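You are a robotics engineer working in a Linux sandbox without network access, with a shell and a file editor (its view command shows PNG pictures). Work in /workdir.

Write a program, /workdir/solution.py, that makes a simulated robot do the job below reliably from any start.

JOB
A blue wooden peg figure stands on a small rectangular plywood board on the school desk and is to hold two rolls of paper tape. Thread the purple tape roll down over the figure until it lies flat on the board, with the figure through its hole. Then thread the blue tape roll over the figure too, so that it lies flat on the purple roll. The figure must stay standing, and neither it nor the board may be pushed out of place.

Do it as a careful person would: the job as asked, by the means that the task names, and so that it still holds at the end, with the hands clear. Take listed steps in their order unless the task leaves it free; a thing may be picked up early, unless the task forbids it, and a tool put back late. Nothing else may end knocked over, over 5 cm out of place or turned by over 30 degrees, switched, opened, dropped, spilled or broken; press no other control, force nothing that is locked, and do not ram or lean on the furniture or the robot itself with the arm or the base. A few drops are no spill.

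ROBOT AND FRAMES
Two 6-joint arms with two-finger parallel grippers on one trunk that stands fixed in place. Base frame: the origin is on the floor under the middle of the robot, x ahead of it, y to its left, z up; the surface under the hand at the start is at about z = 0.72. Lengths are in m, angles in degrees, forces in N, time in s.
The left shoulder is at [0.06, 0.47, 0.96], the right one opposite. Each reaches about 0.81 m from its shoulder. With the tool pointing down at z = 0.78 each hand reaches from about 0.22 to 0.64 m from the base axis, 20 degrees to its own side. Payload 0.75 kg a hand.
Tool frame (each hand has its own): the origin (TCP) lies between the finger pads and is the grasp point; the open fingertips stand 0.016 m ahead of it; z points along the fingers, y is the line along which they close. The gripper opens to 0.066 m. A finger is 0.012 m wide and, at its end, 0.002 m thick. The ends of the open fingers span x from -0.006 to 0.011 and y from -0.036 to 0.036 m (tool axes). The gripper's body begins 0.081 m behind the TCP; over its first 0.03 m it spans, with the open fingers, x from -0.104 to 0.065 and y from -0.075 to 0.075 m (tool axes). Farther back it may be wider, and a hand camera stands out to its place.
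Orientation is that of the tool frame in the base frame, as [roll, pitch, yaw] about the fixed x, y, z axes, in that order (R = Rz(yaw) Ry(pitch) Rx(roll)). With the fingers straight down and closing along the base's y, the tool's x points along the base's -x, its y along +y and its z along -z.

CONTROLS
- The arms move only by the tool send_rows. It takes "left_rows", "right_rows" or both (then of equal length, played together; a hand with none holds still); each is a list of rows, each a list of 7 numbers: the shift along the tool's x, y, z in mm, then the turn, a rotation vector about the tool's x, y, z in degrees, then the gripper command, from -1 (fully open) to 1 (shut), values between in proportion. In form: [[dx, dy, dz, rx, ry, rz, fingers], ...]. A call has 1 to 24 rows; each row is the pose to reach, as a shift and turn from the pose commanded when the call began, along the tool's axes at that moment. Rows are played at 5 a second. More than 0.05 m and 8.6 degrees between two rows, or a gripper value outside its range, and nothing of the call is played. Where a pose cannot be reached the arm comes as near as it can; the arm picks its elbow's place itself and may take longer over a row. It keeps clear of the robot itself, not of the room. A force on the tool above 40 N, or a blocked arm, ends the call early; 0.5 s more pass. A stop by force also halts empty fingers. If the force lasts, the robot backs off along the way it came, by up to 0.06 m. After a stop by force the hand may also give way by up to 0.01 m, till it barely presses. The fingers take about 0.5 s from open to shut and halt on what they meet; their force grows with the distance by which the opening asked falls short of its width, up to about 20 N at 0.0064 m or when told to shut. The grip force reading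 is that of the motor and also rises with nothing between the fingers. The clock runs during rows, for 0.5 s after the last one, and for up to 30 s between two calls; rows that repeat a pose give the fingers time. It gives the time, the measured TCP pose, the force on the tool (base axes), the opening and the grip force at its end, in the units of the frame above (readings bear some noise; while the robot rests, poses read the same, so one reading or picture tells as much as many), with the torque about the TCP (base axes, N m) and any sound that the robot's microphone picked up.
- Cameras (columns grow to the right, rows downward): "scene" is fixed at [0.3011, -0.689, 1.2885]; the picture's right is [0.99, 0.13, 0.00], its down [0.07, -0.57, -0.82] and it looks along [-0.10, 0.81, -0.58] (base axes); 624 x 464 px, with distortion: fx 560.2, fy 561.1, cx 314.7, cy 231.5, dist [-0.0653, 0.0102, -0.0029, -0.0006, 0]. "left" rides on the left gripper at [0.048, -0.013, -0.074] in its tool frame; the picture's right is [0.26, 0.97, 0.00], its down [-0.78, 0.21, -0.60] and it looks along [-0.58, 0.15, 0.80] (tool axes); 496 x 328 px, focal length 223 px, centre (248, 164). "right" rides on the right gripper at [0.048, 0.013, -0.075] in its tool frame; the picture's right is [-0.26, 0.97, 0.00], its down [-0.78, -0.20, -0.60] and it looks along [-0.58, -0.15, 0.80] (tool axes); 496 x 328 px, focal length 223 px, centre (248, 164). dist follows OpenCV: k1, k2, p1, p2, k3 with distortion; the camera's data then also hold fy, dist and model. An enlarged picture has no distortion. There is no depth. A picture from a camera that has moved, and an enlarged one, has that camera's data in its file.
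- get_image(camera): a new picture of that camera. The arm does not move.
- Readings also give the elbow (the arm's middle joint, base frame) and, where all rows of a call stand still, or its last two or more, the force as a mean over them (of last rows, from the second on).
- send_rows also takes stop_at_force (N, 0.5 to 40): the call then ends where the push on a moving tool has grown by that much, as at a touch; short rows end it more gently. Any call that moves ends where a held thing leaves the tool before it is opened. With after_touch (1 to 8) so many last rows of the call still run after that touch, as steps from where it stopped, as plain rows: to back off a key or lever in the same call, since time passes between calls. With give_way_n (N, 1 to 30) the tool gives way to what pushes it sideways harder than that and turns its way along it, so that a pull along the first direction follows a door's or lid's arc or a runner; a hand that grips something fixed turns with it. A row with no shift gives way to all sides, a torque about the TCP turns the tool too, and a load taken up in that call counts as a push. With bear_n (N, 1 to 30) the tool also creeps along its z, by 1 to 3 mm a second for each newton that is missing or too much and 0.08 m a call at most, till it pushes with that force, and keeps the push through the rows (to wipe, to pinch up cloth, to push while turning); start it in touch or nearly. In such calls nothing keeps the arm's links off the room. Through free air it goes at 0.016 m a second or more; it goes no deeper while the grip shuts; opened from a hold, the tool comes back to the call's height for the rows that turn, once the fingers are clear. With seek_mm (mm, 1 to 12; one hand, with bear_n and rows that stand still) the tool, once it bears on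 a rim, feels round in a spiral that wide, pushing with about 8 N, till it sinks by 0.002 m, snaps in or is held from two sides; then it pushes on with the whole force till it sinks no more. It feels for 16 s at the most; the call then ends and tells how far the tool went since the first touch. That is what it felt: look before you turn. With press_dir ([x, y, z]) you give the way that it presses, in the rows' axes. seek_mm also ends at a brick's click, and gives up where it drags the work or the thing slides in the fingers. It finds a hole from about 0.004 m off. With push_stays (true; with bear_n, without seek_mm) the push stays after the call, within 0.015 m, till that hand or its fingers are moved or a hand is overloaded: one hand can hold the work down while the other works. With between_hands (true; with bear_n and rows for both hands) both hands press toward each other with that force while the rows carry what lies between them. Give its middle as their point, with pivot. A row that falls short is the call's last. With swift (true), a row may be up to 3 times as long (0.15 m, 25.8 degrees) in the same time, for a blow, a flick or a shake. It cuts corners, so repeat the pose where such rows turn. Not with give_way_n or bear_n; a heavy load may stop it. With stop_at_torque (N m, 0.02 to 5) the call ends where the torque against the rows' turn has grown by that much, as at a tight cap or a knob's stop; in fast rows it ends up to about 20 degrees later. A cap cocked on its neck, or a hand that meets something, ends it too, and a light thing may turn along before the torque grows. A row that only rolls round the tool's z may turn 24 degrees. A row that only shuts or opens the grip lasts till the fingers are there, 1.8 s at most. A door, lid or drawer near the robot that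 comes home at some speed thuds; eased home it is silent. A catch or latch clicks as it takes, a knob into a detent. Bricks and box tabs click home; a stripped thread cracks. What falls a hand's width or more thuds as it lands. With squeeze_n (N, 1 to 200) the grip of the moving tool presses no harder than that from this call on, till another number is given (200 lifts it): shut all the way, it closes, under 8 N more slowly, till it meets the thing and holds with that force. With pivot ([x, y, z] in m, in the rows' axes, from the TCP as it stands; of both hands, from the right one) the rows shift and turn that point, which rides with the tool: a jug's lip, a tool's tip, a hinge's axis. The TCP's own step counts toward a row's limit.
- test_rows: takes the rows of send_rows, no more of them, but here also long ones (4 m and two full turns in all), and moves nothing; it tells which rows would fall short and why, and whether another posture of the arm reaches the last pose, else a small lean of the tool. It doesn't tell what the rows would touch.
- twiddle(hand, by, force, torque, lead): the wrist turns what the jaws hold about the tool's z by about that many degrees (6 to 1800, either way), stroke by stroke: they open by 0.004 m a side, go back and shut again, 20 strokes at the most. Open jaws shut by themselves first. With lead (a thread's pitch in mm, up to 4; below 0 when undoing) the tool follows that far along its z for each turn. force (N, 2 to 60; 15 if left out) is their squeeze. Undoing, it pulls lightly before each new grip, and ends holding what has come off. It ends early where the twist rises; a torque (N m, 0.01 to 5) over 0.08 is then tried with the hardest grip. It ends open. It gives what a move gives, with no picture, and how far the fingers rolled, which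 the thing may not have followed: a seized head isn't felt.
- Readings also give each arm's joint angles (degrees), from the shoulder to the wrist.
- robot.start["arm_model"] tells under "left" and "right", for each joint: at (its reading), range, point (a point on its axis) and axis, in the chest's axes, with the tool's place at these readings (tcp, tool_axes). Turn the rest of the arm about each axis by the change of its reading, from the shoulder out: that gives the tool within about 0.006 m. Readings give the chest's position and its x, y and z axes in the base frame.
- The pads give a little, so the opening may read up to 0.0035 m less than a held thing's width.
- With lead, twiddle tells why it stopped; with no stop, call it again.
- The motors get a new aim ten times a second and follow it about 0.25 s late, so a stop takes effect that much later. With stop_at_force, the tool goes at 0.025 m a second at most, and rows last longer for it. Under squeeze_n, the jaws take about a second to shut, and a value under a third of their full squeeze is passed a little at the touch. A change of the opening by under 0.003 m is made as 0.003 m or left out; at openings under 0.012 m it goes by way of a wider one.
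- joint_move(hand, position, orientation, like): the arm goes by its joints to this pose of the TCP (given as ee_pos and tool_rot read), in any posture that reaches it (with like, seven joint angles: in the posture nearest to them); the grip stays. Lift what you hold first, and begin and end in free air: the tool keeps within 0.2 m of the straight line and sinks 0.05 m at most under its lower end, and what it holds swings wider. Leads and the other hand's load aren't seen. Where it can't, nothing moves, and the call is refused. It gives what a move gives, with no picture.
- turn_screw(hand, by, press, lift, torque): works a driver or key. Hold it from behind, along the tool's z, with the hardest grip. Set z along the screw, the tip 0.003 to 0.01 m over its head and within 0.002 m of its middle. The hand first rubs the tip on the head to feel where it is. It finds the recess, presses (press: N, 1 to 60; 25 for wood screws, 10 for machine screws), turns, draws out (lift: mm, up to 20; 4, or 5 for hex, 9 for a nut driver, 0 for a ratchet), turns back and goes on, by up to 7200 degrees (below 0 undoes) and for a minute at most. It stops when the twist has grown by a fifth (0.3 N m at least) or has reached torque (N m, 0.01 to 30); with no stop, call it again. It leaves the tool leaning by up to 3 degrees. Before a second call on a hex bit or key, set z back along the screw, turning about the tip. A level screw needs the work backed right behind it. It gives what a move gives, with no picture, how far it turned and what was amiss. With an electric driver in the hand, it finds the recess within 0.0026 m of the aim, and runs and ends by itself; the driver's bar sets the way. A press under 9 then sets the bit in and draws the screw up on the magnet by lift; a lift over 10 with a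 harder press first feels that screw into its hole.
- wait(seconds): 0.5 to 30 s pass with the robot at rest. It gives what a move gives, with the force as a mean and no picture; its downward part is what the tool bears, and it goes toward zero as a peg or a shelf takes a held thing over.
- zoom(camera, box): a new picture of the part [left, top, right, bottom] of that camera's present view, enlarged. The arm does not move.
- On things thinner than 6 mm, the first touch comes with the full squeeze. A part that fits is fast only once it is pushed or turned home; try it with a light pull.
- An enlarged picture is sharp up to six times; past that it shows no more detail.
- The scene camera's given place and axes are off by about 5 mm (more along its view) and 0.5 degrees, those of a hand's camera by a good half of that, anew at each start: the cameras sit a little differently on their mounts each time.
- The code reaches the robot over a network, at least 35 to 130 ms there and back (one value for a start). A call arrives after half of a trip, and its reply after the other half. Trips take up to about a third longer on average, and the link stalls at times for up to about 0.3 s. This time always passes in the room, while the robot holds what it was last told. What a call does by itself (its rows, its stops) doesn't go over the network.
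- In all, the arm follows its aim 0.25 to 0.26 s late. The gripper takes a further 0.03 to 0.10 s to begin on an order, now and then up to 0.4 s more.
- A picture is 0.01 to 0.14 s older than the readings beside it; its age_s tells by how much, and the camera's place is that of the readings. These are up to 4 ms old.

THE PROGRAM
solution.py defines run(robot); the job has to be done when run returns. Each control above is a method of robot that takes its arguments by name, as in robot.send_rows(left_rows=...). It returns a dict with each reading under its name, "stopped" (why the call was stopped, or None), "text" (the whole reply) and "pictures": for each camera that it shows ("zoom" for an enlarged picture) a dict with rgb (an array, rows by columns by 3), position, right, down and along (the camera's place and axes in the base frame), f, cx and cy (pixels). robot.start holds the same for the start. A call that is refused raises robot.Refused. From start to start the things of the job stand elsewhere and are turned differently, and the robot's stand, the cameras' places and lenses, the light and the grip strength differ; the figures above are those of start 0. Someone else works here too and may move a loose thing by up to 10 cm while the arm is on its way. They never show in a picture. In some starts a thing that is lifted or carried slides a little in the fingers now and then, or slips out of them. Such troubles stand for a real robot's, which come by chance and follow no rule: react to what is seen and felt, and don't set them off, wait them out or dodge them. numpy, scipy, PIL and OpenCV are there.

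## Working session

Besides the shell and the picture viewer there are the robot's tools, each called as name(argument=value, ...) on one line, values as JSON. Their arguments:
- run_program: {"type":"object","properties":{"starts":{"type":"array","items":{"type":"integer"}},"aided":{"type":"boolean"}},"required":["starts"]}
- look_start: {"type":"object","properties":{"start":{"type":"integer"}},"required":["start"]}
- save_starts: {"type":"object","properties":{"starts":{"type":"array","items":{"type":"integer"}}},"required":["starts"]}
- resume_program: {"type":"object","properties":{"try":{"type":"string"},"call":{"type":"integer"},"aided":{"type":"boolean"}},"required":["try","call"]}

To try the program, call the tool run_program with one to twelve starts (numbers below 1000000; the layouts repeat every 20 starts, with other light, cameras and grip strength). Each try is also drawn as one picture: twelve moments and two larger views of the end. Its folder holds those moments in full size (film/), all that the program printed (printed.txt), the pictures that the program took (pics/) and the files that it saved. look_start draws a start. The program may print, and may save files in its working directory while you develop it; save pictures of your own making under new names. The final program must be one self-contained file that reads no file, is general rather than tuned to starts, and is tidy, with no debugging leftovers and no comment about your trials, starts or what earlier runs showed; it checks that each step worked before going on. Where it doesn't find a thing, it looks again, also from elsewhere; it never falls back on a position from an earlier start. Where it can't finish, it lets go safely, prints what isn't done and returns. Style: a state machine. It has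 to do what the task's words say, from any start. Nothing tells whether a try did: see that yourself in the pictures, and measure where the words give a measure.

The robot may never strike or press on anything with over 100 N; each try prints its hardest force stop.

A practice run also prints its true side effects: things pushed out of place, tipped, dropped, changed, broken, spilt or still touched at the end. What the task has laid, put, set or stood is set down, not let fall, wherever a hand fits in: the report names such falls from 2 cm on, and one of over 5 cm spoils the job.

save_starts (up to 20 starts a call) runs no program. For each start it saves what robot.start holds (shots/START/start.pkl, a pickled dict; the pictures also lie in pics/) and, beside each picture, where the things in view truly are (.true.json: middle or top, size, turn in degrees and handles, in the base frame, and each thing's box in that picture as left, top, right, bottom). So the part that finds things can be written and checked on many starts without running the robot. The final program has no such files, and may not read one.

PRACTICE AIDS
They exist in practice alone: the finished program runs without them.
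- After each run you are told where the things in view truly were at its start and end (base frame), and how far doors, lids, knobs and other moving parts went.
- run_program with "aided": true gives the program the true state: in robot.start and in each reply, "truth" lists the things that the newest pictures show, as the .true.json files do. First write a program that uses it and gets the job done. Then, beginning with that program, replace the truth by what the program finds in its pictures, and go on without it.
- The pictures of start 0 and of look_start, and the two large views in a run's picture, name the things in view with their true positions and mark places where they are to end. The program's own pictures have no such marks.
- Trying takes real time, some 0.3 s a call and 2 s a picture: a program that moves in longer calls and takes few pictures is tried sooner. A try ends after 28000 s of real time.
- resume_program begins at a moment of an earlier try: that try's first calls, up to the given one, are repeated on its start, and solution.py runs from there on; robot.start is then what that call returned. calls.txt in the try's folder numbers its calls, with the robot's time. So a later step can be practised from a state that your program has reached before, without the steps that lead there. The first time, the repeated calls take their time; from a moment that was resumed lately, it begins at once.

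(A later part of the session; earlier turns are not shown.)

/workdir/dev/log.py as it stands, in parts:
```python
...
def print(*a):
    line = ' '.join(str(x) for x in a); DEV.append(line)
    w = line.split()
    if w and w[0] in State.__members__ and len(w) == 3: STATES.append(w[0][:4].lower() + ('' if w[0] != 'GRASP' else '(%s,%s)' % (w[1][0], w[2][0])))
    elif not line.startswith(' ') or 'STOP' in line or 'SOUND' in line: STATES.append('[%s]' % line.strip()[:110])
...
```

```bash
cd /workdir && md5sum solution.py && wc -l solution.py && ls runs | tail -5
```

```text
01ae660a233b0155f9c045e5e9e4f4b4  solution.py
1209 solution.py
025_start109
025_start42
026_start105
027_start105
027_start42
```

run_program(starts=[200,201,202,203,204,205,206,207,208,209], aided=false)

```text
start 200: the program ran to its end; ended at 115 s after 143 calls; force stops 0; side effects: none; picture: runs/028_start200/film.png
truly, at the start (base frame, m): paper tape roll middle [0.29, -0.221, 0.727], turned -46.0 degrees; plywood plaque middle [0.41, -0.11, 0.724], turned -90.0 degrees; paper tape roll middle [0.308, 0.081, 0.727], turned -22.0 degrees; twine reel middle [0.492, -0.315, 0.736], turned -86.0 degrees; button middle [0.531, -0.248, 0.722], turned -73.0 degrees; button middle [0.534, -0.216, 0.722], turned -99.0 degrees; wooden peg figure middle [0.41, -0.11, 0.758], turned -90.0 degrees; twine reel middle [0.593, -0.302, 0.736], turned -65.0 degrees; button middle [0.566, -0.248, 0.722], turned -90.0 degrees; button middle [0.532, -0.18, 0.722], turned -96.0 degrees; lamp shade middle [0.678, -0.255, 1.164], turned to 0.0 degrees (shut -50.0, open 50.0); plywood offcut middle [0.508, 0.109, 0.729], turned -115.0 degrees; button middle [0.568, -0.214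, 0.722], turned -93.0 degrees; plywood offcut middle [0.531, 0.131, 0.735], turned -39.0 degrees; button middle [0.568, -0.183, 0.722], turned -76.0 degrees; pink paper middle [0.43, -0.48, 0.732], its own corners [[0.288, -0.383, 0.732], [0.292, -0.582, 0.732], [0.572, -0.578, 0.732], [0.568, -0.378, 0.732]], 100% lying open
truly, at the end (base frame, m): paper tape roll middle [0.41, -0.111, 0.735], turned -24.0 degrees; plywood plaque middle [0.41, -0.11, 0.724], turned -90.0 degrees; paper tape roll middle [0.411, -0.111, 0.75], turned -36.0 degrees; stapler arm middle [0.464, 0.456, 0.835], turned to -0.0 degrees (shut 0.0, open 16.0); stapler middle [0.465, 0.458, 0.803], turned -112.0 degrees; plywood star middle [0.388, 0.456, 0.726], turned -68.0 degrees; clear box middle [0.45, 0.458, 0.754], turned -90.0 degrees; pink paper middle [0.43, -0.48, 0.732], its own corners [[0.288, -0.383, 0.732], [0.292, -0.582, 0.732], [0.572, -0.578, 0.732], [0.568, -0.378, 0.732]], 100% lying open; pink folder middle [0.425, -0.48, 0.726], turned -88.0 degrees; clear bead case lid middle [0.558, 0.338, 0.803], turned to -0.0 degrees (shut 0.0, open 105.0); clear box middle [0.495, 0.338, 0.754], turned -90.0 degrees; twine reel middle [0.492, -0.315, 0.736], turned -86.0 degrees; wooden bead middle [0.52, 0.36, 0.735], turned -66.0 degrees; wooden bead middle [0.52, 0.339, 0.735], turned -102.0 degrees; wooden bead middle [0.523, 0.316, 0.735], turned -77.0 degrees; wooden bead middle [0.546, 0.362, 0.735], turned -111.0 degrees
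truly, parts that move: lamp shade turns from -50 (shut) to 50 (open) degrees: 0 at the start, 0 to 0 on the way, 0 at the end; stapler arm turns from 0 (shut) to 16 (open) degrees: -0 at the start, -0 to -0 on the way, -0 at the end; clear bead case lid turns from 0 (shut) to 105 (open) degrees: -0 at the start, -0 to -0 on the way, -0 at the end
Done: both rolls lie flat around the standing figure.

start 201: the program ran to its end; ended at 148 s after 154 calls; force stops 0; side effects: none; picture: runs/028_start201/film.png
truly, at the start (base frame, m): paper tape roll middle [0.467, -0.232, 0.727], turned -71.0 degrees; plywood plaque middle [0.51, -0.06, 0.724], turned -90.0 degrees; paper tape roll middle [0.419, 0.163, 0.727], turned 173.0 degrees; wooden peg figure middle [0.51, -0.06, 0.758], turned -90.0 degrees; plywood offcut middle [0.608, 0.159, 0.729], turned -115.0 degrees; plywood offcut middle [0.631, 0.181, 0.735], turned -39.0 degrees; plywood offcut middle [0.62, 0.172, 0.723], turned -70.0 degrees; twine reel middle [0.592, -0.265, 0.736], turned -86.0 degrees; drawing paper middle [0.645, 0.218, 0.72], its own corners [[0.497, 0.323, 0.721], [0.497, 0.113, 0.721], [0.793, 0.113, 0.72], [0.794, 0.323, 0.72]], 100% lying open; button middle [0.631, -0.198, 0.722], turned -73.0 degrees; button middle [0.634, -0.166, 0.722], turned -99.0 degrees; button middle [0.632, -0.131, 0.722], turned -96.0 degrees; clear box middle [0.595, 0.388, 0.754], turned -90.0 degrees; pink paper middle [0.53, -0.43, 0.732], its own corners [[0.388, -0.333, 0.732], [0.392, -0.532, 0.732], [0.672, -0.528, 0.732], [0.668, -0.328, 0.732]], 100% lying open; pink folder middle [0.525, -0.43, 0.726], turned -88.0 degrees; wooden bead middle [0.623, 0.366, 0.735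], turned -77.0 degrees
truly, at the end (base frame, m): paper tape roll middle [0.51, -0.06, 0.735], turned -67.0 degrees; plywood plaque middle [0.51, -0.06, 0.724], turned -90.0 degrees; paper tape roll middle [0.51, -0.06, 0.75], turned 154.0 degrees; pink paper middle [0.53, -0.43, 0.732], its own corners [[0.388, -0.333, 0.732], [0.392, -0.532, 0.732], [0.672, -0.528, 0.732], [0.668, -0.328, 0.732]], 100% lying open; pink folder middle [0.525, -0.43, 0.726], turned -88.0 degrees; clear box middle [0.595, 0.388, 0.754], turned -90.0 degrees; twine reel middle [0.592, -0.265, 0.736], turned -86.0 degrees; clear bead case middle [0.66, 0.388, 0.761], turned -90.0 degrees; wooden bead middle [0.648, 0.364, 0.735], turned -85.0 degrees; wooden bead middle [0.675, 0.365, 0.735], turned -82.0 degrees
truly, parts that move: clear bead case lid turns from 0 (shut) to 105 (open) degrees: -0 at the start, -0 to -0 on the way, -0 at the end; stapler arm turns from 0 (shut) to 16 (open) degrees: -0 at the start, -0 to -0 on the way, -0 at the end
Done: both rolls lie flat around the standing figure.

start 202: the program ran to its end; ended at 117 s after 129 calls; force stops 0; side effects: none; picture: runs/028_start202/film.png
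truly, at the start (base frame, m): paper tape roll middle [0.294, -0.22, 0.727], turned -30.0 degrees; plywood plaque middle [0.41, -0.11, 0.724], turned -90.0 degrees; paper tape roll middle [0.298, -0.016, 0.727], turned 6.0 degrees; wooden peg figure middle [0.41, -0.11, 0.758], turned -90.0 degrees; plywood offcut middle [0.508, 0.109, 0.729], turned -115.0 degrees; plywood offcut middle [0.531, 0.131, 0.735], turned -39.0 degrees; plywood offcut middle [0.52, 0.122, 0.723], turned -70.0 degrees; twine reel middle [0.492, -0.315, 0.736], turned -86.0 degrees; lamp shade middle [0.678, -0.255, 1.164], turned to 0.0 degrees (shut -50.0, open 50.0); pink paper middle [0.43, -0.48, 0.732], its own corners [[0.288, -0.382, 0.732], [0.292, -0.582, 0.732], [0.572, -0.578, 0.732], [0.568, -0.378, 0.732]], 100% lying open; pink folder middle [0.425, -0.48, 0.726], turned -88.0 degrees; drawing paper middle [0.545, 0.168, 0.72], its own corners [[0.397, 0.273, 0.721], [0.396, 0.063, 0.721], [0.693, 0.063, 0.72], [0.693, 0.273, 0.72]], 100% lying open; button middle [0.531, -0.247, 0.722], turned -72.0 degrees; lamp boom middle [0.677, -0.435, 1.225], turned to -0.1 degrees (shut -20.0, open 35.0); button middle [0.534, -0.216, 0.722], turned -99.0 degrees; twine reel middle [0.593, -0.302, 0.736], turned -65.0 degrees
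truly, at the end (base frame, m): paper tape roll middle [0.41, -0.111, 0.735], turned -22.0 degrees; plywood plaque middle [0.41, -0.11, 0.724], turned -90.0 degrees; paper tape roll middle [0.41, -0.112, 0.75], turned 2.0 degrees; stapler arm middle [0.464, 0.456, 0.835], turned to -0.0 degrees (shut 0.0, open 16.0); stapler middle [0.465, 0.458, 0.803], turned -112.0 degrees; plywood star middle [0.387, 0.456, 0.726], turned -68.0 degrees; clear box middle [0.45, 0.458, 0.754], turned -90.0 degrees; pink paper middle [0.43, -0.48, 0.732], its own corners [[0.288, -0.382, 0.732], [0.292, -0.582, 0.732], [0.572, -0.578, 0.732], [0.568, -0.378, 0.732]], 100% lying open; pink folder middle [0.425, -0.48, 0.726], turned -88.0 degrees; clear bead case lid middle [0.558, 0.338, 0.803], turned to -0.0 degrees (shut 0.0, open 105.0); clear box middle [0.495, 0.338, 0.754], turned -90.0 degrees; twine reel middle [0.492, -0.315, 0.736], turned -86.0 degrees; wooden bead middle [0.52, 0.36, 0.735], turned -66.0 degrees; wooden bead middle [0.52, 0.339, 0.735], turned -102.0 degrees; wooden bead middle [0.546, 0.362, 0.735], turned -111.0 degrees; clear bead case middle [0.56, 0.338, 0.761], turned -90.0 degrees
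truly, parts that move: lamp shade turns from -50 (shut) to 50 (open) degrees: 0 at the start, 0 to 0 on the way, 0 at the end; lamp boom turns from -20 (shut) to 35 (open) degrees: -0.1 at the start, -0.1 to -0.1 on the way, -0.1 at the end; stapler arm turns from 0 (shut) to 16 (open) degrees: -0 at the start, -0 to -0 on the way, -0 at the end; clear bead case lid turns from 0 (shut) to 105 (open) degrees: -0 at the start, -0 to -0 on the way, -0 at the end
Done: both rolls lie flat around the standing figure.

start 203: the program ran to its end; ended at 112 s after 145 calls; force stops 0; side effects: none; picture: runs/028_start203/film.png
truly, at the start (base frame, m): paper tape roll middle [0.532, -0.223, 0.727], turned -15.0 degrees; plywood plaque middle [0.46, -0.11, 0.724], turned -90.0 degrees; paper tape roll middle [0.352, 0.029, 0.727], turned -4.0 degrees; twine reel middle [0.542, -0.315, 0.736], turned -86.0 degrees; pink paper middle [0.48, -0.48, 0.732], its own corners [[0.338, -0.382, 0.732], [0.342, -0.582, 0.732], [0.622, -0.578, 0.732], [0.618, -0.378, 0.732]], 100% lying open; button middle [0.581, -0.247, 0.722], turned -72.0 degrees; pink folder middle [0.475, -0.48, 0.726], turned -88.0 degrees; wooden peg figure middle [0.46, -0.11, 0.758], turned -90.0 degrees; button middle [0.584, -0.216, 0.722], turned -99.0 degrees; twine reel middle [0.643, -0.302, 0.736], turned -65.0 degrees; lamp shade middle [0.728, -0.255, 1.164], turned to 0.0 degrees (shut -50.0, open 50.0); button middle [0.616, -0.247, 0.722], turned -90.0 degrees; button middle [0.582, -0.18, 0.722], turned -96.0 degrees; button middle [0.618, -0.214, 0.722], turned -93.0 degrees; button middle [0.618, -0.183, 0.722], turned -76.0 degrees; plywood offcut middle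 [0.558, 0.109, 0.729], turned -115.0 degrees
truly, at the end (base frame, m): paper tape roll middle [0.461, -0.109, 0.735], turned 6.0 degrees; plywood plaque middle [0.46, -0.11, 0.724], turned -90.0 degrees; paper tape roll middle [0.46, -0.109, 0.75], turned 14.0 degrees; stapler arm middle [0.514, 0.456, 0.835], turned to -0.0 degrees (shut 0.0, open 16.0); stapler middle [0.515, 0.458, 0.803], turned -112.0 degrees; plywood star middle [0.437, 0.456, 0.726], turned -68.0 degrees; clear box middle [0.5, 0.458, 0.754], turned -90.0 degrees; pink paper middle [0.48, -0.48, 0.732], its own corners [[0.338, -0.382, 0.732], [0.342, -0.582, 0.732], [0.622, -0.578, 0.732], [0.618, -0.378, 0.732]], 100% lying open; pink folder middle [0.475, -0.48, 0.726], turned -88.0 degrees; clear box middle [0.545, 0.338, 0.754], turned -90.0 degrees; clear bead case lid middle [0.608, 0.338, 0.803], turned to -0.0 degrees (shut 0.0, open 105.0); twine reel middle [0.542, -0.315, 0.736], turned -86.0 degrees; wooden bead middle [0.57, 0.36, 0.735], turned -66.0 degrees; wooden bead middle [0.57, 0.339, 0.735], turned -102.0 degrees; wooden bead middle [0.573, 0.316, 0.735], turned -77.0 degrees; wooden bead middle [0.596, 0.362, 0.735], turned -111.0 degrees
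truly, parts that move: lamp shade turns from -50 (shut) to 50 (open) degrees: 0 at the start, 0 to 0 on the way, 0 at the end; stapler arm turns from 0 (shut) to 16 (open) degrees: -0 at the start, -0 to -0 on the way, -0 at the end; clear bead case lid turns from 0 (shut) to 105 (open) degrees: -0 at the start, -0 to -0 on the way, -0 at the end
Done: both rolls lie flat around the standing figure.

start 204: the program ran to its end; ended at 106 s after 121 calls; force stops 0; side effects: none; picture: runs/028_start204/film.png
truly, at the start (base frame, m): paper tape roll middle [0.394, -0.268, 0.727], turned 54.0 degrees; plywood plaque middle [0.46, -0.11, 0.724], turned -90.0 degrees; paper tape roll middle [0.395, 0.067, 0.727], turned -103.0 degrees; wooden peg figure middle [0.46, -0.11, 0.758], turned -90.0 degrees; twine reel middle [0.542, -0.315, 0.736], turned -86.0 degrees; plywood offcut middle [0.558, 0.109, 0.729], turned -115.0 degrees; lamp shade middle [0.728, -0.255, 1.164], turned to 0.0 degrees (shut -50.0, open 50.0); plywood offcut middle [0.581, 0.131, 0.735], turned -39.0 degrees; plywood offcut middle [0.57, 0.122, 0.723], turned -70.0 degrees; pink paper middle [0.48, -0.48, 0.732], its own corners [[0.338, -0.383, 0.732], [0.342, -0.582, 0.732], [0.622, -0.578, 0.732], [0.618, -0.378, 0.732]], 100% lying open; pink folder middle [0.475, -0.48, 0.726], turned -88.0 degrees; button middle [0.581, -0.248, 0.722], turned -73.0 degrees; button middle [0.584, -0.216, 0.722], turned -99.0 degrees; drawing paper middle [0.595, 0.168, 0.72], its own corners [[0.447, 0.273, 0.721], [0.446, 0.063, 0.721], [0.743, 0.063, 0.72], [0.744, 0.273, 0.72]], 100% lying open; button middle [0.582, -0.18, 0.722], turned -96.0 degrees; button middle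 [0.616, -0.248, 0.722], turned -90.0 degrees
truly, at the end (base frame, m): paper tape roll middle [0.46, -0.11, 0.735], turned 66.0 degrees; plywood plaque middle [0.46, -0.11, 0.724], turned -90.0 degrees; paper tape roll middle [0.46, -0.11, 0.75], turned -108.0 degrees; stapler arm middle [0.514, 0.456, 0.835], turned to -0.0 degrees (shut 0.0, open 16.0); stapler middle [0.515, 0.458, 0.803], turned -112.0 degrees; plywood star middle [0.438, 0.456, 0.726], turned -68.0 degrees; clear box middle [0.5, 0.458, 0.754], turned -90.0 degrees; pink paper middle [0.48, -0.48, 0.732], its own corners [[0.338, -0.383, 0.732], [0.342, -0.582, 0.732], [0.622, -0.578, 0.732], [0.618, -0.378, 0.732]], 100% lying open; pink folder middle [0.475, -0.48, 0.726], turned -88.0 degrees; clear box middle [0.545, 0.338, 0.754], turned -90.0 degrees; clear bead case lid middle [0.608, 0.338, 0.803], turned to -0.0 degrees (shut 0.0, open 105.0); twine reel middle [0.542, -0.315, 0.736], turned -86.0 degrees; wooden bead middle [0.57, 0.36, 0.735], turned -66.0 degrees; wooden bead middle [0.57, 0.339, 0.735], turned -102.0 degrees; wooden bead middle [0.573, 0.316, 0.735], turned -77.0 degrees; wooden bead middle [0.596, 0.362, 0.735], turned -111.0 degrees
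truly, parts that move: lamp shade turns from -50 (shut) to 50 (open) degrees: 0 at the start, 0 to 0 on the way, 0 at the end; stapler arm turns from 0 (shut) to 16 (open) degrees: -0 at the start, -0 to -0 on the way, -0 at the end; clear bead case lid turns from 0 (shut) to 105 (open) degrees: -0 at the start, -0 to -0 on the way, -0 at the end
Done: both rolls lie flat around the standing figure.

start 205: the program ran to its end; ended at 167 s after 191 calls; force stops 0; side effects: none; picture: runs/028_start205/film.png
truly, at the start (base frame, m): paper tape roll middle [0.345, -0.234, 0.727], turned 81.0 degrees; plywood plaque middle [0.46, -0.06, 0.724], turned -90.0 degrees; paper tape roll middle [0.337, 0.122, 0.727], turned -82.0 degrees; twine reel middle [0.542, -0.265, 0.736], turned -86.0 degrees; pink paper middle [0.48, -0.43, 0.732], its own corners [[0.338, -0.333, 0.732], [0.342, -0.532, 0.732], [0.622, -0.528, 0.732], [0.618, -0.328, 0.732]], 100% lying open; pink folder middle [0.475, -0.43, 0.726], turned -88.0 degrees; wooden peg figure middle [0.46, -0.06, 0.758], turned -90.0 degrees; button middle [0.581, -0.198, 0.722], turned -73.0 degrees; button middle [0.584, -0.166, 0.722], turned -99.0 degrees; twine reel middle [0.643, -0.252, 0.736], turned -65.0 degrees; button middle [0.616, -0.198, 0.722], turned -90.0 degrees; plywood offcut middle [0.558, 0.159, 0.729], turned -115.0 degrees; button middle [0.618, -0.164, 0.722], turned -93.0 degrees; plywood offcut middle [0.581, 0.181, 0.735], turned -39.0 degrees; plywood offcut middle [0.57, 0.172, 0.723], turned -70.0 degrees; lamp shade middle [0.728, -0.205, 1.164], turned to 0.0 degrees (shut -50.0, open 50.0)
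truly, at the end (base frame, m): paper tape roll middle [0.462, -0.058, 0.735], turned 101.0 degrees; plywood plaque middle [0.46, -0.06, 0.724], turned -90.0 degrees; paper tape roll middle [0.459, -0.061, 0.75], turned -128.0 degrees; pink paper middle [0.48, -0.43, 0.732], its own corners [[0.338, -0.333, 0.732], [0.342, -0.532, 0.732], [0.622, -0.528, 0.732], [0.618, -0.328, 0.732]], 100% lying open; pink folder middle [0.475, -0.43, 0.726], turned -88.0 degrees; plywood star middle [0.438, 0.506, 0.726], turned -68.0 degrees; clear box middle [0.5, 0.508, 0.754], turned -90.0 degrees; clear box middle [0.545, 0.388, 0.754], turned -90.0 degrees; clear bead case lid middle [0.608, 0.388, 0.803], turned to -0.0 degrees (shut 0.0, open 105.0); wooden bead middle [0.57, 0.389, 0.735], turned -102.0 degrees; wooden bead middle [0.573, 0.366, 0.735], turned -77.0 degrees; twine reel middle [0.542, -0.265, 0.736], turned -86.0 degrees; clear bead case middle [0.61, 0.388, 0.761], turned -90.0 degrees; wooden bead middle [0.598, 0.364, 0.735], turned -85.0 degrees; button middle [0.581, -0.198, 0.722], turned -73.0 degrees; plywood offcut middle [0.581, 0.181, 0.735], turned -39.0 degrees
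truly, parts that move: lamp shade turns from -50 (shut) to 50 (open) degrees: 0 at the start, 0 to 0 on the way, 0 at the end; stapler arm turns from 0 (shut) to 16 (open) degrees: -0 at the start, -0 to -0 on the way, -0 at the end; clear bead case lid turns from 0 (shut) to 105 (open) degrees: -0 at the start, -0 to -0 on the way, -0 at the end
Done: both rolls lie flat around the standing figure.

start 206: the program ran to its end; ended at 203 s after 235 calls; force stops 0; side effects: none; picture: runs/028_start206/film.png
truly, at the start (base frame, m): paper tape roll middle [0.362, -0.232, 0.727], turned 91.0 degrees; plywood plaque middle [0.46, -0.06, 0.724], turned -90.0 degrees; paper tape roll middle [0.409, 0.153, 0.727], turned -77.0 degrees; twine reel middle [0.542, -0.265, 0.736], turned -86.0 degrees; pink paper middle [0.48, -0.43, 0.732], its own corners [[0.338, -0.333, 0.732], [0.342, -0.532, 0.732], [0.622, -0.528, 0.732], [0.618, -0.328, 0.732]], 100% lying open; pink folder middle [0.475, -0.43, 0.726], turned -88.0 degrees; wooden peg figure middle [0.46, -0.06, 0.758], turned -90.0 degrees; button middle [0.581, -0.198, 0.722], turned -73.0 degrees; button middle [0.584, -0.166, 0.722], turned -99.0 degrees; twine reel middle [0.643, -0.252, 0.736], turned -65.0 degrees; button middle [0.616, -0.198, 0.722], turned -90.0 degrees; button middle [0.582, -0.13, 0.722], turned -96.0 degrees; button middle [0.618, -0.164, 0.722], turned -93.0 degrees; button middle [0.618, -0.133, 0.722], turned -76.0 degrees; crumpled foil middle [0.704, -0.144, 0.734], turned -88.0 degrees; plywood offcut middle [0.558, 0.159, 0.729], turned -115.0 degrees
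truly, at the end (base frame, m): paper tape roll middle [0.461, -0.059, 0.735], turned 97.0 degrees; plywood plaque middle [0.46, -0.06, 0.724], turned -90.0 degrees; paper tape roll middle [0.463, -0.059, 0.75], turned -116.0 degrees; pink paper middle [0.48, -0.43, 0.732], its own corners [[0.338, -0.333, 0.732], [0.342, -0.532, 0.732], [0.622, -0.528, 0.732], [0.618, -0.328, 0.732]], 100% lying open; pink folder middle [0.475, -0.43, 0.726], turned -88.0 degrees; clear box middle [0.545, 0.388, 0.754], turned -90.0 degrees; twine reel middle [0.542, -0.265, 0.736], turned -86.0 degrees; plywood offcut middle [0.581, 0.181, 0.735], turned -39.0 degrees; button middle [0.581, -0.198, 0.722], turned -73.0 degrees; lamp arm middle [0.726, -0.556, 1.069], turned to -0.0 degrees (shut -25.0, open 15.0); drawing paper middle [0.595, 0.218, 0.72], its own corners [[0.447, 0.323, 0.721], [0.447, 0.113, 0.721], [0.743, 0.113, 0.72], [0.744, 0.323, 0.72]], 100% lying open; plywood offcut middle [0.558, 0.159, 0.729], turned -115.0 degrees; plywood offcut middle [0.57, 0.172, 0.723], turned -70.0 degrees; twine reel middle [0.643, -0.252, 0.736], turned -65.0 degrees; wooden peg figure middle [0.461, -0.059, 0.758], turned -90.0 degrees; button middle [0.584, -0.166, 0.722], turned -99.0 degrees
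truly, parts that move: clear bead case lid turns from 0 (shut) to 105 (open) degrees: -0 at the start, -0 to -0 on the way, -0 at the end; stool seat turns from 0 (shut) to 3600 (open) degrees: -0 at the start, -0 to -0 on the way, -0 at the end; stapler arm turns from 0 (shut) to 16 (open) degrees: -0 at the start, -0 to -0 on the way, -0 at the end; lamp arm turns from -25 (shut) to 15 (open) degrees: -0 at the start, -0 to -0 on the way, -0 at the end
Done: both rolls lie flat around the standing figure.

start 207: the program ran to its end; ended at 155 s after 182 calls; force stops 0; side effects: none; picture: runs/028_start207/film.png
truly, at the start (base frame, m): paper tape roll middle [0.51, -0.227, 0.727], turned -126.0 degrees; plywood plaque middle [0.51, -0.11, 0.724], turned -90.0 degrees; paper tape roll middle [0.449, 0.076, 0.727], turned -48.0 degrees; wooden peg figure middle [0.51, -0.11, 0.758], turned -90.0 degrees; plywood offcut middle [0.608, 0.109, 0.729], turned -115.0 degrees; plywood offcut middle [0.631, 0.131, 0.735], turned -39.0 degrees; plywood offcut middle [0.62, 0.122, 0.723], turned -70.0 degrees; twine reel middle [0.592, -0.315, 0.736], turned -86.0 degrees; drawing paper middle [0.645, 0.168, 0.72], its own corners [[0.497, 0.273, 0.721], [0.496, 0.063, 0.721], [0.793, 0.063, 0.72], [0.794, 0.273, 0.72]], 100% lying open; clear box middle [0.595, 0.338, 0.754], turned -90.0 degrees; clear bead case lid middle [0.658, 0.338, 0.803], turned to -0.0 degrees (shut 0.0, open 105.0); stapler arm middle [0.564, 0.456, 0.835], turned to -0.0 degrees (shut 0.0, open 16.0); button middle [0.631, -0.248, 0.722], turned -73.0 degrees; button middle [0.634, -0.216, 0.722], turned -99.0 degrees; button middle [0.632, -0.181, 0.722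], turned -96.0 degrees; wooden bead middle [0.62, 0.339, 0.735], turned -102.0 degrees
truly, at the end (base frame, m): paper tape roll middle [0.511, -0.11, 0.735], turned -96.0 degrees; plywood plaque middle [0.51, -0.11, 0.724], turned -90.0 degrees; paper tape roll middle [0.511, -0.11, 0.75], turned -61.0 degrees; pink paper middle [0.53, -0.48, 0.732], its own corners [[0.388, -0.383, 0.732], [0.392, -0.582, 0.732], [0.672, -0.578, 0.732], [0.668, -0.378, 0.732]], 100% lying open; pink folder middle [0.525, -0.48, 0.726], turned -88.0 degrees; twine reel middle [0.592, -0.315, 0.736], turned -86.0 degrees; wooden peg figure middle [0.51, -0.11, 0.758], turned -90.0 degrees; button middle [0.631, -0.248, 0.722], turned -73.0 degrees
truly, parts that move: clear bead case lid turns from 0 (shut) to 105 (open) degrees: -0 at the start, -0 to -0 on the way, -0 at the end; stapler arm turns from 0 (shut) to 16 (open) degrees: -0 at the start, -0 to -0 on the way, -0 at the end
Done: both rolls lie flat around the standing figure.

start 208: the program ran to its end; ended at 156 s after 156 calls; force stops 0; side effects: none; picture: runs/028_start208/film.png
truly, at the start (base frame, m): paper tape roll middle [0.384, -0.152, 0.727], turned -123.0 degrees; plywood plaque middle [0.51, -0.01, 0.724], turned -90.0 degrees; paper tape roll middle [0.438, 0.161, 0.727], turned -86.0 degrees; wooden peg figure middle [0.51, -0.01, 0.758], turned -90.0 degrees; twine reel middle [0.592, -0.215, 0.736], turned -86.0 degrees; button middle [0.631, -0.148, 0.722], turned -73.0 degrees; button middle [0.634, -0.116, 0.722], turned -99.0 degrees; button middle [0.632, -0.081, 0.722], turned -96.0 degrees; pink paper middle [0.53, -0.38, 0.732], its own corners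 [[0.388, -0.283, 0.732], [0.392, -0.482, 0.732], [0.672, -0.478, 0.732], [0.668, -0.278, 0.732]], 100% lying open; pink folder middle [0.525, -0.38, 0.726], turned -88.0 degrees; button middle [0.666, -0.148, 0.722], turned -90.0 degrees; button middle [0.668, -0.114, 0.722], turned -93.0 degrees; button middle [0.668, -0.083, 0.722], turned -76.0 degrees; plywood offcut middle [0.608, 0.209, 0.729], turned -115.0 degrees; plywood offcut middle [0.631, 0.231, 0.735], turned -39.0 degrees; plywood offcut middle [0.62, 0.222, 0.723], turned -70.0 degrees
truly, at the end (base frame, m): paper tape roll middle [0.511, -0.009, 0.735], turned -69.0 degrees; plywood plaque middle [0.51, -0.01, 0.724], turned -90.0 degrees; paper tape roll middle [0.511, -0.008, 0.75], turned -139.0 degrees; stapler arm middle [0.564, 0.556, 0.835], turned to -0.0 degrees (shut 0.0, open 16.0); pink paper middle [0.53, -0.38, 0.732], its own corners [[0.388, -0.283, 0.732], [0.392, -0.482, 0.732], [0.672, -0.478, 0.732], [0.668, -0.278, 0.732]], 100% lying open; pink folder middle [0.525, -0.38, 0.726], turned -88.0 degrees; plywood star middle [0.488, 0.556, 0.726], turned -68.0 degrees; stapler middle [0.565, 0.558, 0.803], turned -112.0 degrees; clear box middle [0.595, 0.438, 0.754], turned -90.0 degrees; clear box middle [0.55, 0.558, 0.754], turned -90.0 degrees; clear bead case lid middle [0.658, 0.438, 0.803], turned to -0.0 degrees (shut 0.0, open 105.0); wooden bead middle [0.62, 0.439, 0.735], turned -102.0 degrees; wooden bead middle [0.623, 0.416, 0.735], turned -77.0 degrees; wooden bead middle [0.62, 0.46, 0.735], turned -66.0 degrees; twine reel middle [0.592, -0.215, 0.736], turned -86.0 degrees; wooden bead middle [0.648, 0.414, 0.735], turned -85.0 degrees
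truly, parts that move: stapler arm turns from 0 (shut) to 16 (open) degrees: -0 at the start, -0 to -0 on the way, -0 at the end; clear bead case lid turns from 0 (shut) to 105 (open) degrees: -0 at the start, -0 to -0 on the way, -0 at the end; stool seat turns from 0 (shut) to 3600 (open) degrees: -0 at the start, -0 to -0 on the way, -0 at the end
Done: both rolls lie flat around the standing figure.

start 209: the program ran to its end; ended at 162 s after 175 calls; force stops 0; side effects: none; picture: runs/028_start209/film.png
truly, at the start (base frame, m): paper tape roll middle [0.394, -0.222, 0.727], turned 5.0 degrees; plywood plaque middle [0.46, -0.06, 0.724], turned -90.0 degrees; paper tape roll middle [0.36, 0.101, 0.727], turned 133.0 degrees; wooden peg figure middle [0.46, -0.06, 0.758], turned -90.0 degrees; twine reel middle [0.542, -0.265, 0.736], turned -86.0 degrees; button middle [0.581, -0.198, 0.722], turned -73.0 degrees; button middle [0.584, -0.166, 0.722], turned -99.0 degrees; button middle [0.582, -0.13, 0.722], turned -96.0 degrees; plywood offcut middle [0.558, 0.159, 0.729], turned -115.0 degrees; button middle [0.616, -0.198, 0.722], turned -90.0 degrees; button middle [0.618, -0.164, 0.722], turned -93.0 degrees; button middle [0.618, -0.133, 0.722], turned -76.0 degrees; plywood offcut middle [0.581, 0.181, 0.735], turned -39.0 degrees; pink paper middle [0.48, -0.43, 0.732], its own corners [[0.338, -0.333, 0.732], [0.342, -0.532, 0.732], [0.622, -0.528, 0.732], [0.618, -0.328, 0.732]], 100% lying open; plywood offcut middle [0.57, 0.172, 0.723], turned -70.0 degrees; twine reel middle [0.643, -0.252, 0.736], turned -65.0 degrees
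truly, at the end (base frame, m): paper tape roll middle [0.458, -0.062, 0.735], turned 31.0 degrees; plywood plaque middle [0.46, -0.06, 0.724], turned -90.0 degrees; paper tape roll middle [0.46, -0.062, 0.75], turned 93.0 degrees; pink paper middle [0.48, -0.43, 0.732], its own corners [[0.338, -0.333, 0.732], [0.342, -0.532, 0.732], [0.622, -0.528, 0.732], [0.618, -0.328, 0.732]], 100% lying open; pink folder middle [0.475, -0.43, 0.726], turned -88.0 degrees; twine reel middle [0.542, -0.265, 0.736], turned -86.0 degrees; button middle [0.581, -0.198, 0.722], turned -73.0 degrees; plywood offcut middle [0.581, 0.181, 0.735], turned -39.0 degrees; plywood offcut middle [0.558, 0.159, 0.729], turned -115.0 degrees; lamp arm middle [0.726, -0.556, 1.069], turned to -0.0 degrees (shut -25.0, open 15.0); drawing paper middle [0.595, 0.218, 0.72], its own corners [[0.447, 0.323, 0.721], [0.447, 0.113, 0.721], [0.743, 0.113, 0.72], [0.744, 0.323, 0.72]], 100% lying open; twine reel middle [0.643, -0.252, 0.736], turned -65.0 degrees; wooden peg figure middle [0.46, -0.06, 0.758], turned -90.0 degrees; button middle [0.584, -0.166, 0.722], turned -99.0 degrees
truly, parts that move: clear bead case lid turns from 0 (shut) to 105 (open) degrees: -0 at the start, -0 to -0 on the way, -0 at the end; stapler arm turns from 0 (shut) to 16 (open) degrees: -0 at the start, -0 to -0 on the way, -0 at the end; lamp arm turns from -25 (shut) to 15 (open) degrees: -0 at the start, -0 to -0 on the way, -0 at the end
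Done: both rolls lie flat around the standing figure.
```

```bash
cd /workdir && ls runs/028_start200 runs/028_start200/film | head -60; ls runs/028_start200/pics | tail -8; python -c "
from PIL import Image
print(Image.open('runs/028_start200/film.png').size)"; cat runs/028_start206/printed.txt
```

```text
runs/028_start200:
calls.txt
film
film.png
pics
printed.txt
solution.py

runs/028_start200/film:
00_0s.png
01_5s.png
02_20s.png
03_25s.png
04_36s.png
05_50s.png
06_63s.png
07_75s.png
08_88s.png
09_95s.png
10_107s.png
11_115s.png
148_zoom.json
148_zoom.png
151_zoom.json
151_zoom.png
153_zoom.json
153_zoom.png
159_right.json
159_right.png
(1280, 1000)
Done: both rolls lie flat around the standing figure.
```

View /workdir/runs/028_start206/film.png

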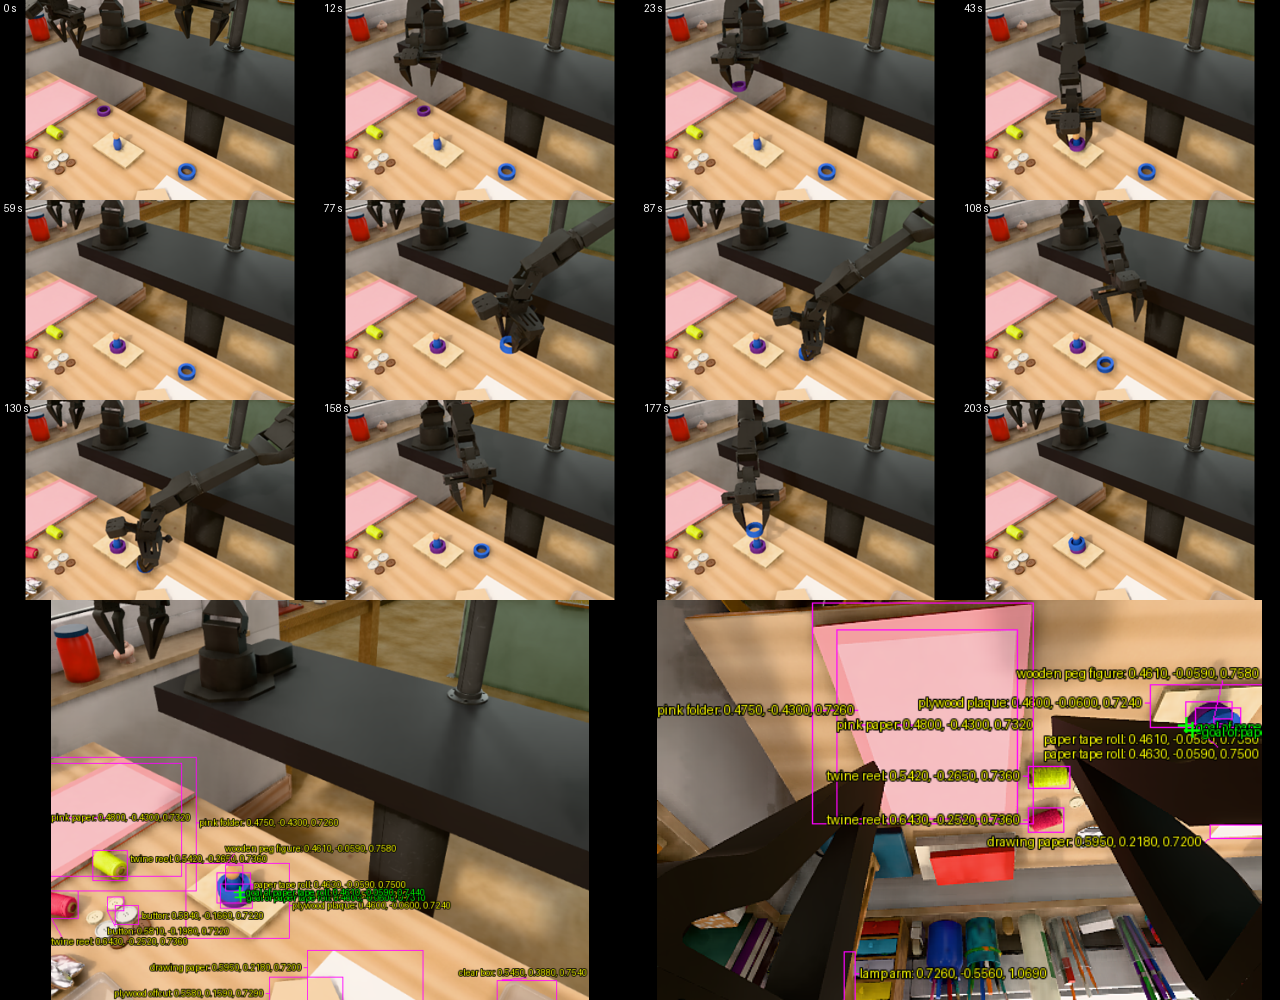

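```bash
cd /workdir && head -c 1500 runs/028_start206/calls.txt; echo; echo ...; for s in 200 201 202 203 204 205 206 207 208 209; do echo -n "$s: "; grep -ciE "left the|slip|thud|stopp|refus" runs/028_start$s/calls.txt; done; cat > dev/ends.py <<'EOF'
import sys, glob, json, numpy as np
from PIL import Image, ImageDraw
runs = sys.argv[2:]
tiles = []
for r in runs:
    f = sorted(glob.glob(r + '/film/*.png'))[-1]
    im = Image.open(f).convert('RGB')
    a = np.asarray(im).astype(int)
    m = (a[..., 2] > a[..., 0] + 60) & (a[..., 2] > a[..., 1] + 30)
    m[: a.shape[0] // 4] = False
    ys, xs = np.nonzero(m)
    cx, cy = int(np.median(xs)), int(np.median(ys))
    t = im.crop((cx - 50, cy - 50, cx + 50, cy + 50)).resize((300, 300), Image.LANCZOS)
    ImageDraw.Draw(t).text((4, 4), r.split('_')[-1], fill=(0, 0, 0))
    tiles.append(t)
n = 5 if len(tiles) <= 10 else 6
W = Image.new('RGB', (300 * n, 300 * ((len(tiles) + n - 1) // n)))
for i, t in enumerate(tiles):
    W.paste(t, (300 * (i % n), 300 * (i // n)))
W.save(sys.argv[1])
EOF
python dev/ends.py dev/ends028.png runs/028_start2*
```

```text
1 0.1 s get_image
2 5.7 s send_rows
3 8.9 s send_rows
4 9.0 s get_image
5 9.3 s test_rows
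6 9.4 s test_rows
7 9.6 s test_rows
8 9.7 s test_rows
9 9.7 s test_rows
10 9.8 s test_rows
11 9.9 s test_rows
12 9.9 s test_rows
13 10.0 s test_rows
14 10.1 s test_rows
15 10.2 s test_rows
16 10.2 s test_rows
17 10.3 s test_rows
18 11.9 s send_rows
19 11.9 s get_image
20 14.2 s send_rows
21 14.2 s get_image
22 16.1 s send_rows
23 16.2 s get_image
24 17.9 s send_rows
25 17.9 s get_image
26 19.4 s send_rows
27 22.2 s send_rows
28 22.3 s test_rows
29 22.4 s test_rows
30 22.4 s test_rows
31 22.5 s test_rows
32 22.6 s test_rows
33 22.6 s test_rows
34 22.7 s test_rows
35 22.8 s test_rows
36 22.8 s test_rows
37 22.9 s test_rows
38 22.9 s test_rows
39 23.0 s test_rows
40 23.1 s test_rows
41 25.9 s send_rows
42 25.9 s zoom
43 30.4 s send_rows
44 30.4 s zoom
45 32.3 s send_rows
46 32.4 s zoom
47 34.5 s send_rows
48 34.5 s zoom
49 36.6 s send_rows
50 36.7 s zoom
51 38.7 s send_rows
52 38.8 s zoom
53 40.9 s send_rows
54 41.0 s zoom
55 43.1 s send_rows
56 43.1 s zoom
57 44.8 s send_rows
58 44.9 s zoom
59 46.7 s send_rows
60 46.8 s zoom
61 48.5 s send_rows
62 50.7 s send_rows
63 52.2 s send_rows
64 53.8 s send_rows
65 53.9 s get_image
66 59.0 s send_rows
67 62.3 s send_rows
68 62.4 s get_image
69 62.9 s test_rows
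70 63.0 s test_rows
71 63.0 s test_rows
72 63.1 s test_rows
73 63.2 s test_rows
74 63.2 s test_rows
75 63.3 s test_rows
76 63.4 s test_rows
77 63.5 s test_rows
78 63.5 s test_rows
79 63.6 s t
...
200: 0
201: 0
202: 0
203: 0
204: 0
205: 0
206: 0
207: 0
208: 0
209: 0
```

View /workdir/dev/ends028.png

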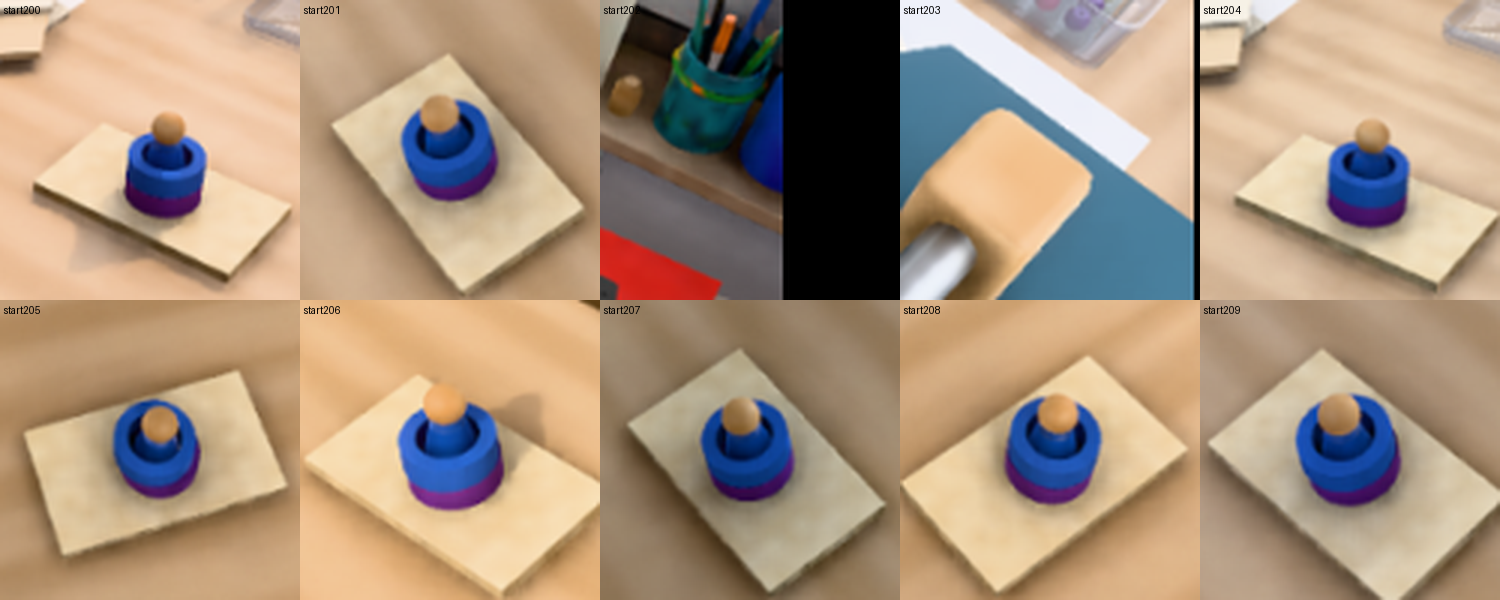

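```bash
cd /workdir && python - <<'EOF'
import glob
from PIL import Image
ims=[Image.open(sorted(glob.glob(f'runs/028_start{s}/film/*.png'))[-1]).convert('RGB') for s in (202,203)]
W=Image.new('RGB',(sum(i.width for i in ims),max(i.height for i in ims)))
x=0
for i in ims: W.paste(i,(x,0)); x+=i.width
W.save('dev/ends028b.png'); print(W.size)
EOF
grep -v test_rows runs/028_start206/calls.txt | awk '$2>58 && $2<165' | tr '\n' ';'; echo; ls runs/028_start206/pics | grep png | tr '\n' ' '
```

```text
(1280, 400)
66 59.0 s send_rows;67 62.3 s send_rows;68 62.4 s get_image;82 65.9 s send_rows;83 66.0 s get_image;84 68.2 s send_rows;85 68.3 s get_image;86 70.2 s send_rows;87 70.3 s get_image;88 72.0 s send_rows;89 72.0 s get_image;90 73.5 s send_rows;91 76.3 s send_rows;105 79.5 s send_rows;106 79.6 s zoom;107 82.1 s send_rows;108 82.2 s zoom;109 84.5 s send_rows;110 86.0 s send_rows;111 87.4 s send_rows;112 89.2 s send_rows;113 92.0 s send_rows;114 96.2 s send_rows;115 100.8 s send_rows;116 100.9 s get_image;126 103.5 s send_rows;127 103.5 s get_image;128 105.9 s send_rows;129 106.0 s get_image;130 108.3 s send_rows;131 110.0 s send_rows;132 110.1 s get_image;133 115.4 s send_rows;134 119.6 s send_rows;135 119.6 s get_image;147 122.5 s send_rows;148 122.5 s get_image;149 124.8 s send_rows;150 124.9 s get_image;151 126.8 s send_rows;152 126.8 s get_image;153 128.5 s send_rows;154 128.6 s get_image;155 130.1 s send_rows;156 132.8 s send_rows;170 135.6 s send_rows;171 135.6 s zoom;172 138.2 s send_rows;173 138.2 s zoom;174 140.7 s send_rows;175 142.3 s send_rows;176 143.7 s send_rows;177 145.9 s send_rows;178 148.5 s send_rows;179 152.9 s send_rows;180 157.5 s send_rows;181 157.6 s get_image;191 160.3 s send_rows;192 160.4 s get_image;193 162.7 s send_rows;194 162.8 s get_image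;195 164.7 s send_rows;196 164.7 s get_image;
000_left.png 000_right.png 000_scene.png 001_scene.png 005_right.png 021_right.png 023_right.png 025_right.png 028_right.png 046_zoom.png 049_zoom.png 051_zoom.png 053_zoom.png 056_zoom.png 058_zoom.png 060_zoom.png 063_zoom.png 065_zoom.png 067_zoom.png 074_right.png 078_left.png 094_left.png 096_left.png 098_left.png 101_left.png 119_zoom.png 122_zoom.png 132_right.png 144_right.png 146_right.png 150_right.png 154_left.png 168_left.png 170_left.png 172_left.png 174_left.png 192_zoom.png 195_zoom.png 205_right.png 216_right.png 218_right.png 220_right.png 223_right.png 240_zoom.png 243_zoom.png 245_zoom.png 247_zoom.png 249_zoom.png 251_zoom.png 254_zoom.png 256_zoom.png 261_right.png 
```

View /workdir/dev/ends028b.png

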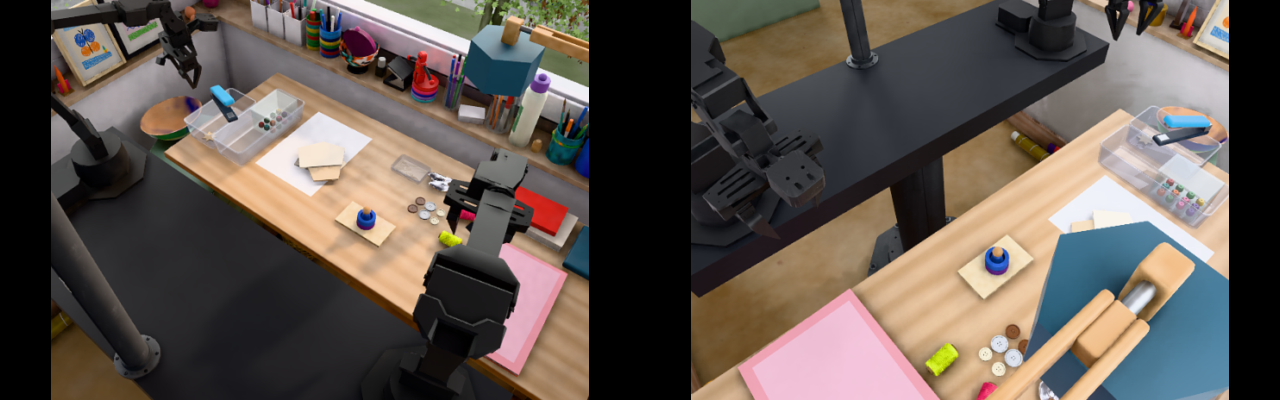

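```bash
cd /workdir && python - <<'EOF'
from PIL import Image, ImageDraw
names=['122_zoom','132_right','144_right','146_right','150_right','154_left','195_zoom','205_right','216_right']
W=Image.new('RGB',(496*3,328*3))
for i,n in enumerate(names):
    im=Image.open(f'runs/028_start206/pics/{n}.png').convert('RGB'); im.thumbnail((496,328))
    ImageDraw.Draw(im).text((4,4),n,fill=(255,255,0))
    W.paste(im,(496*(i%3),328*(i//3)))
W.save('dev/m206.png')
EOF
```

```text
(no output)
```

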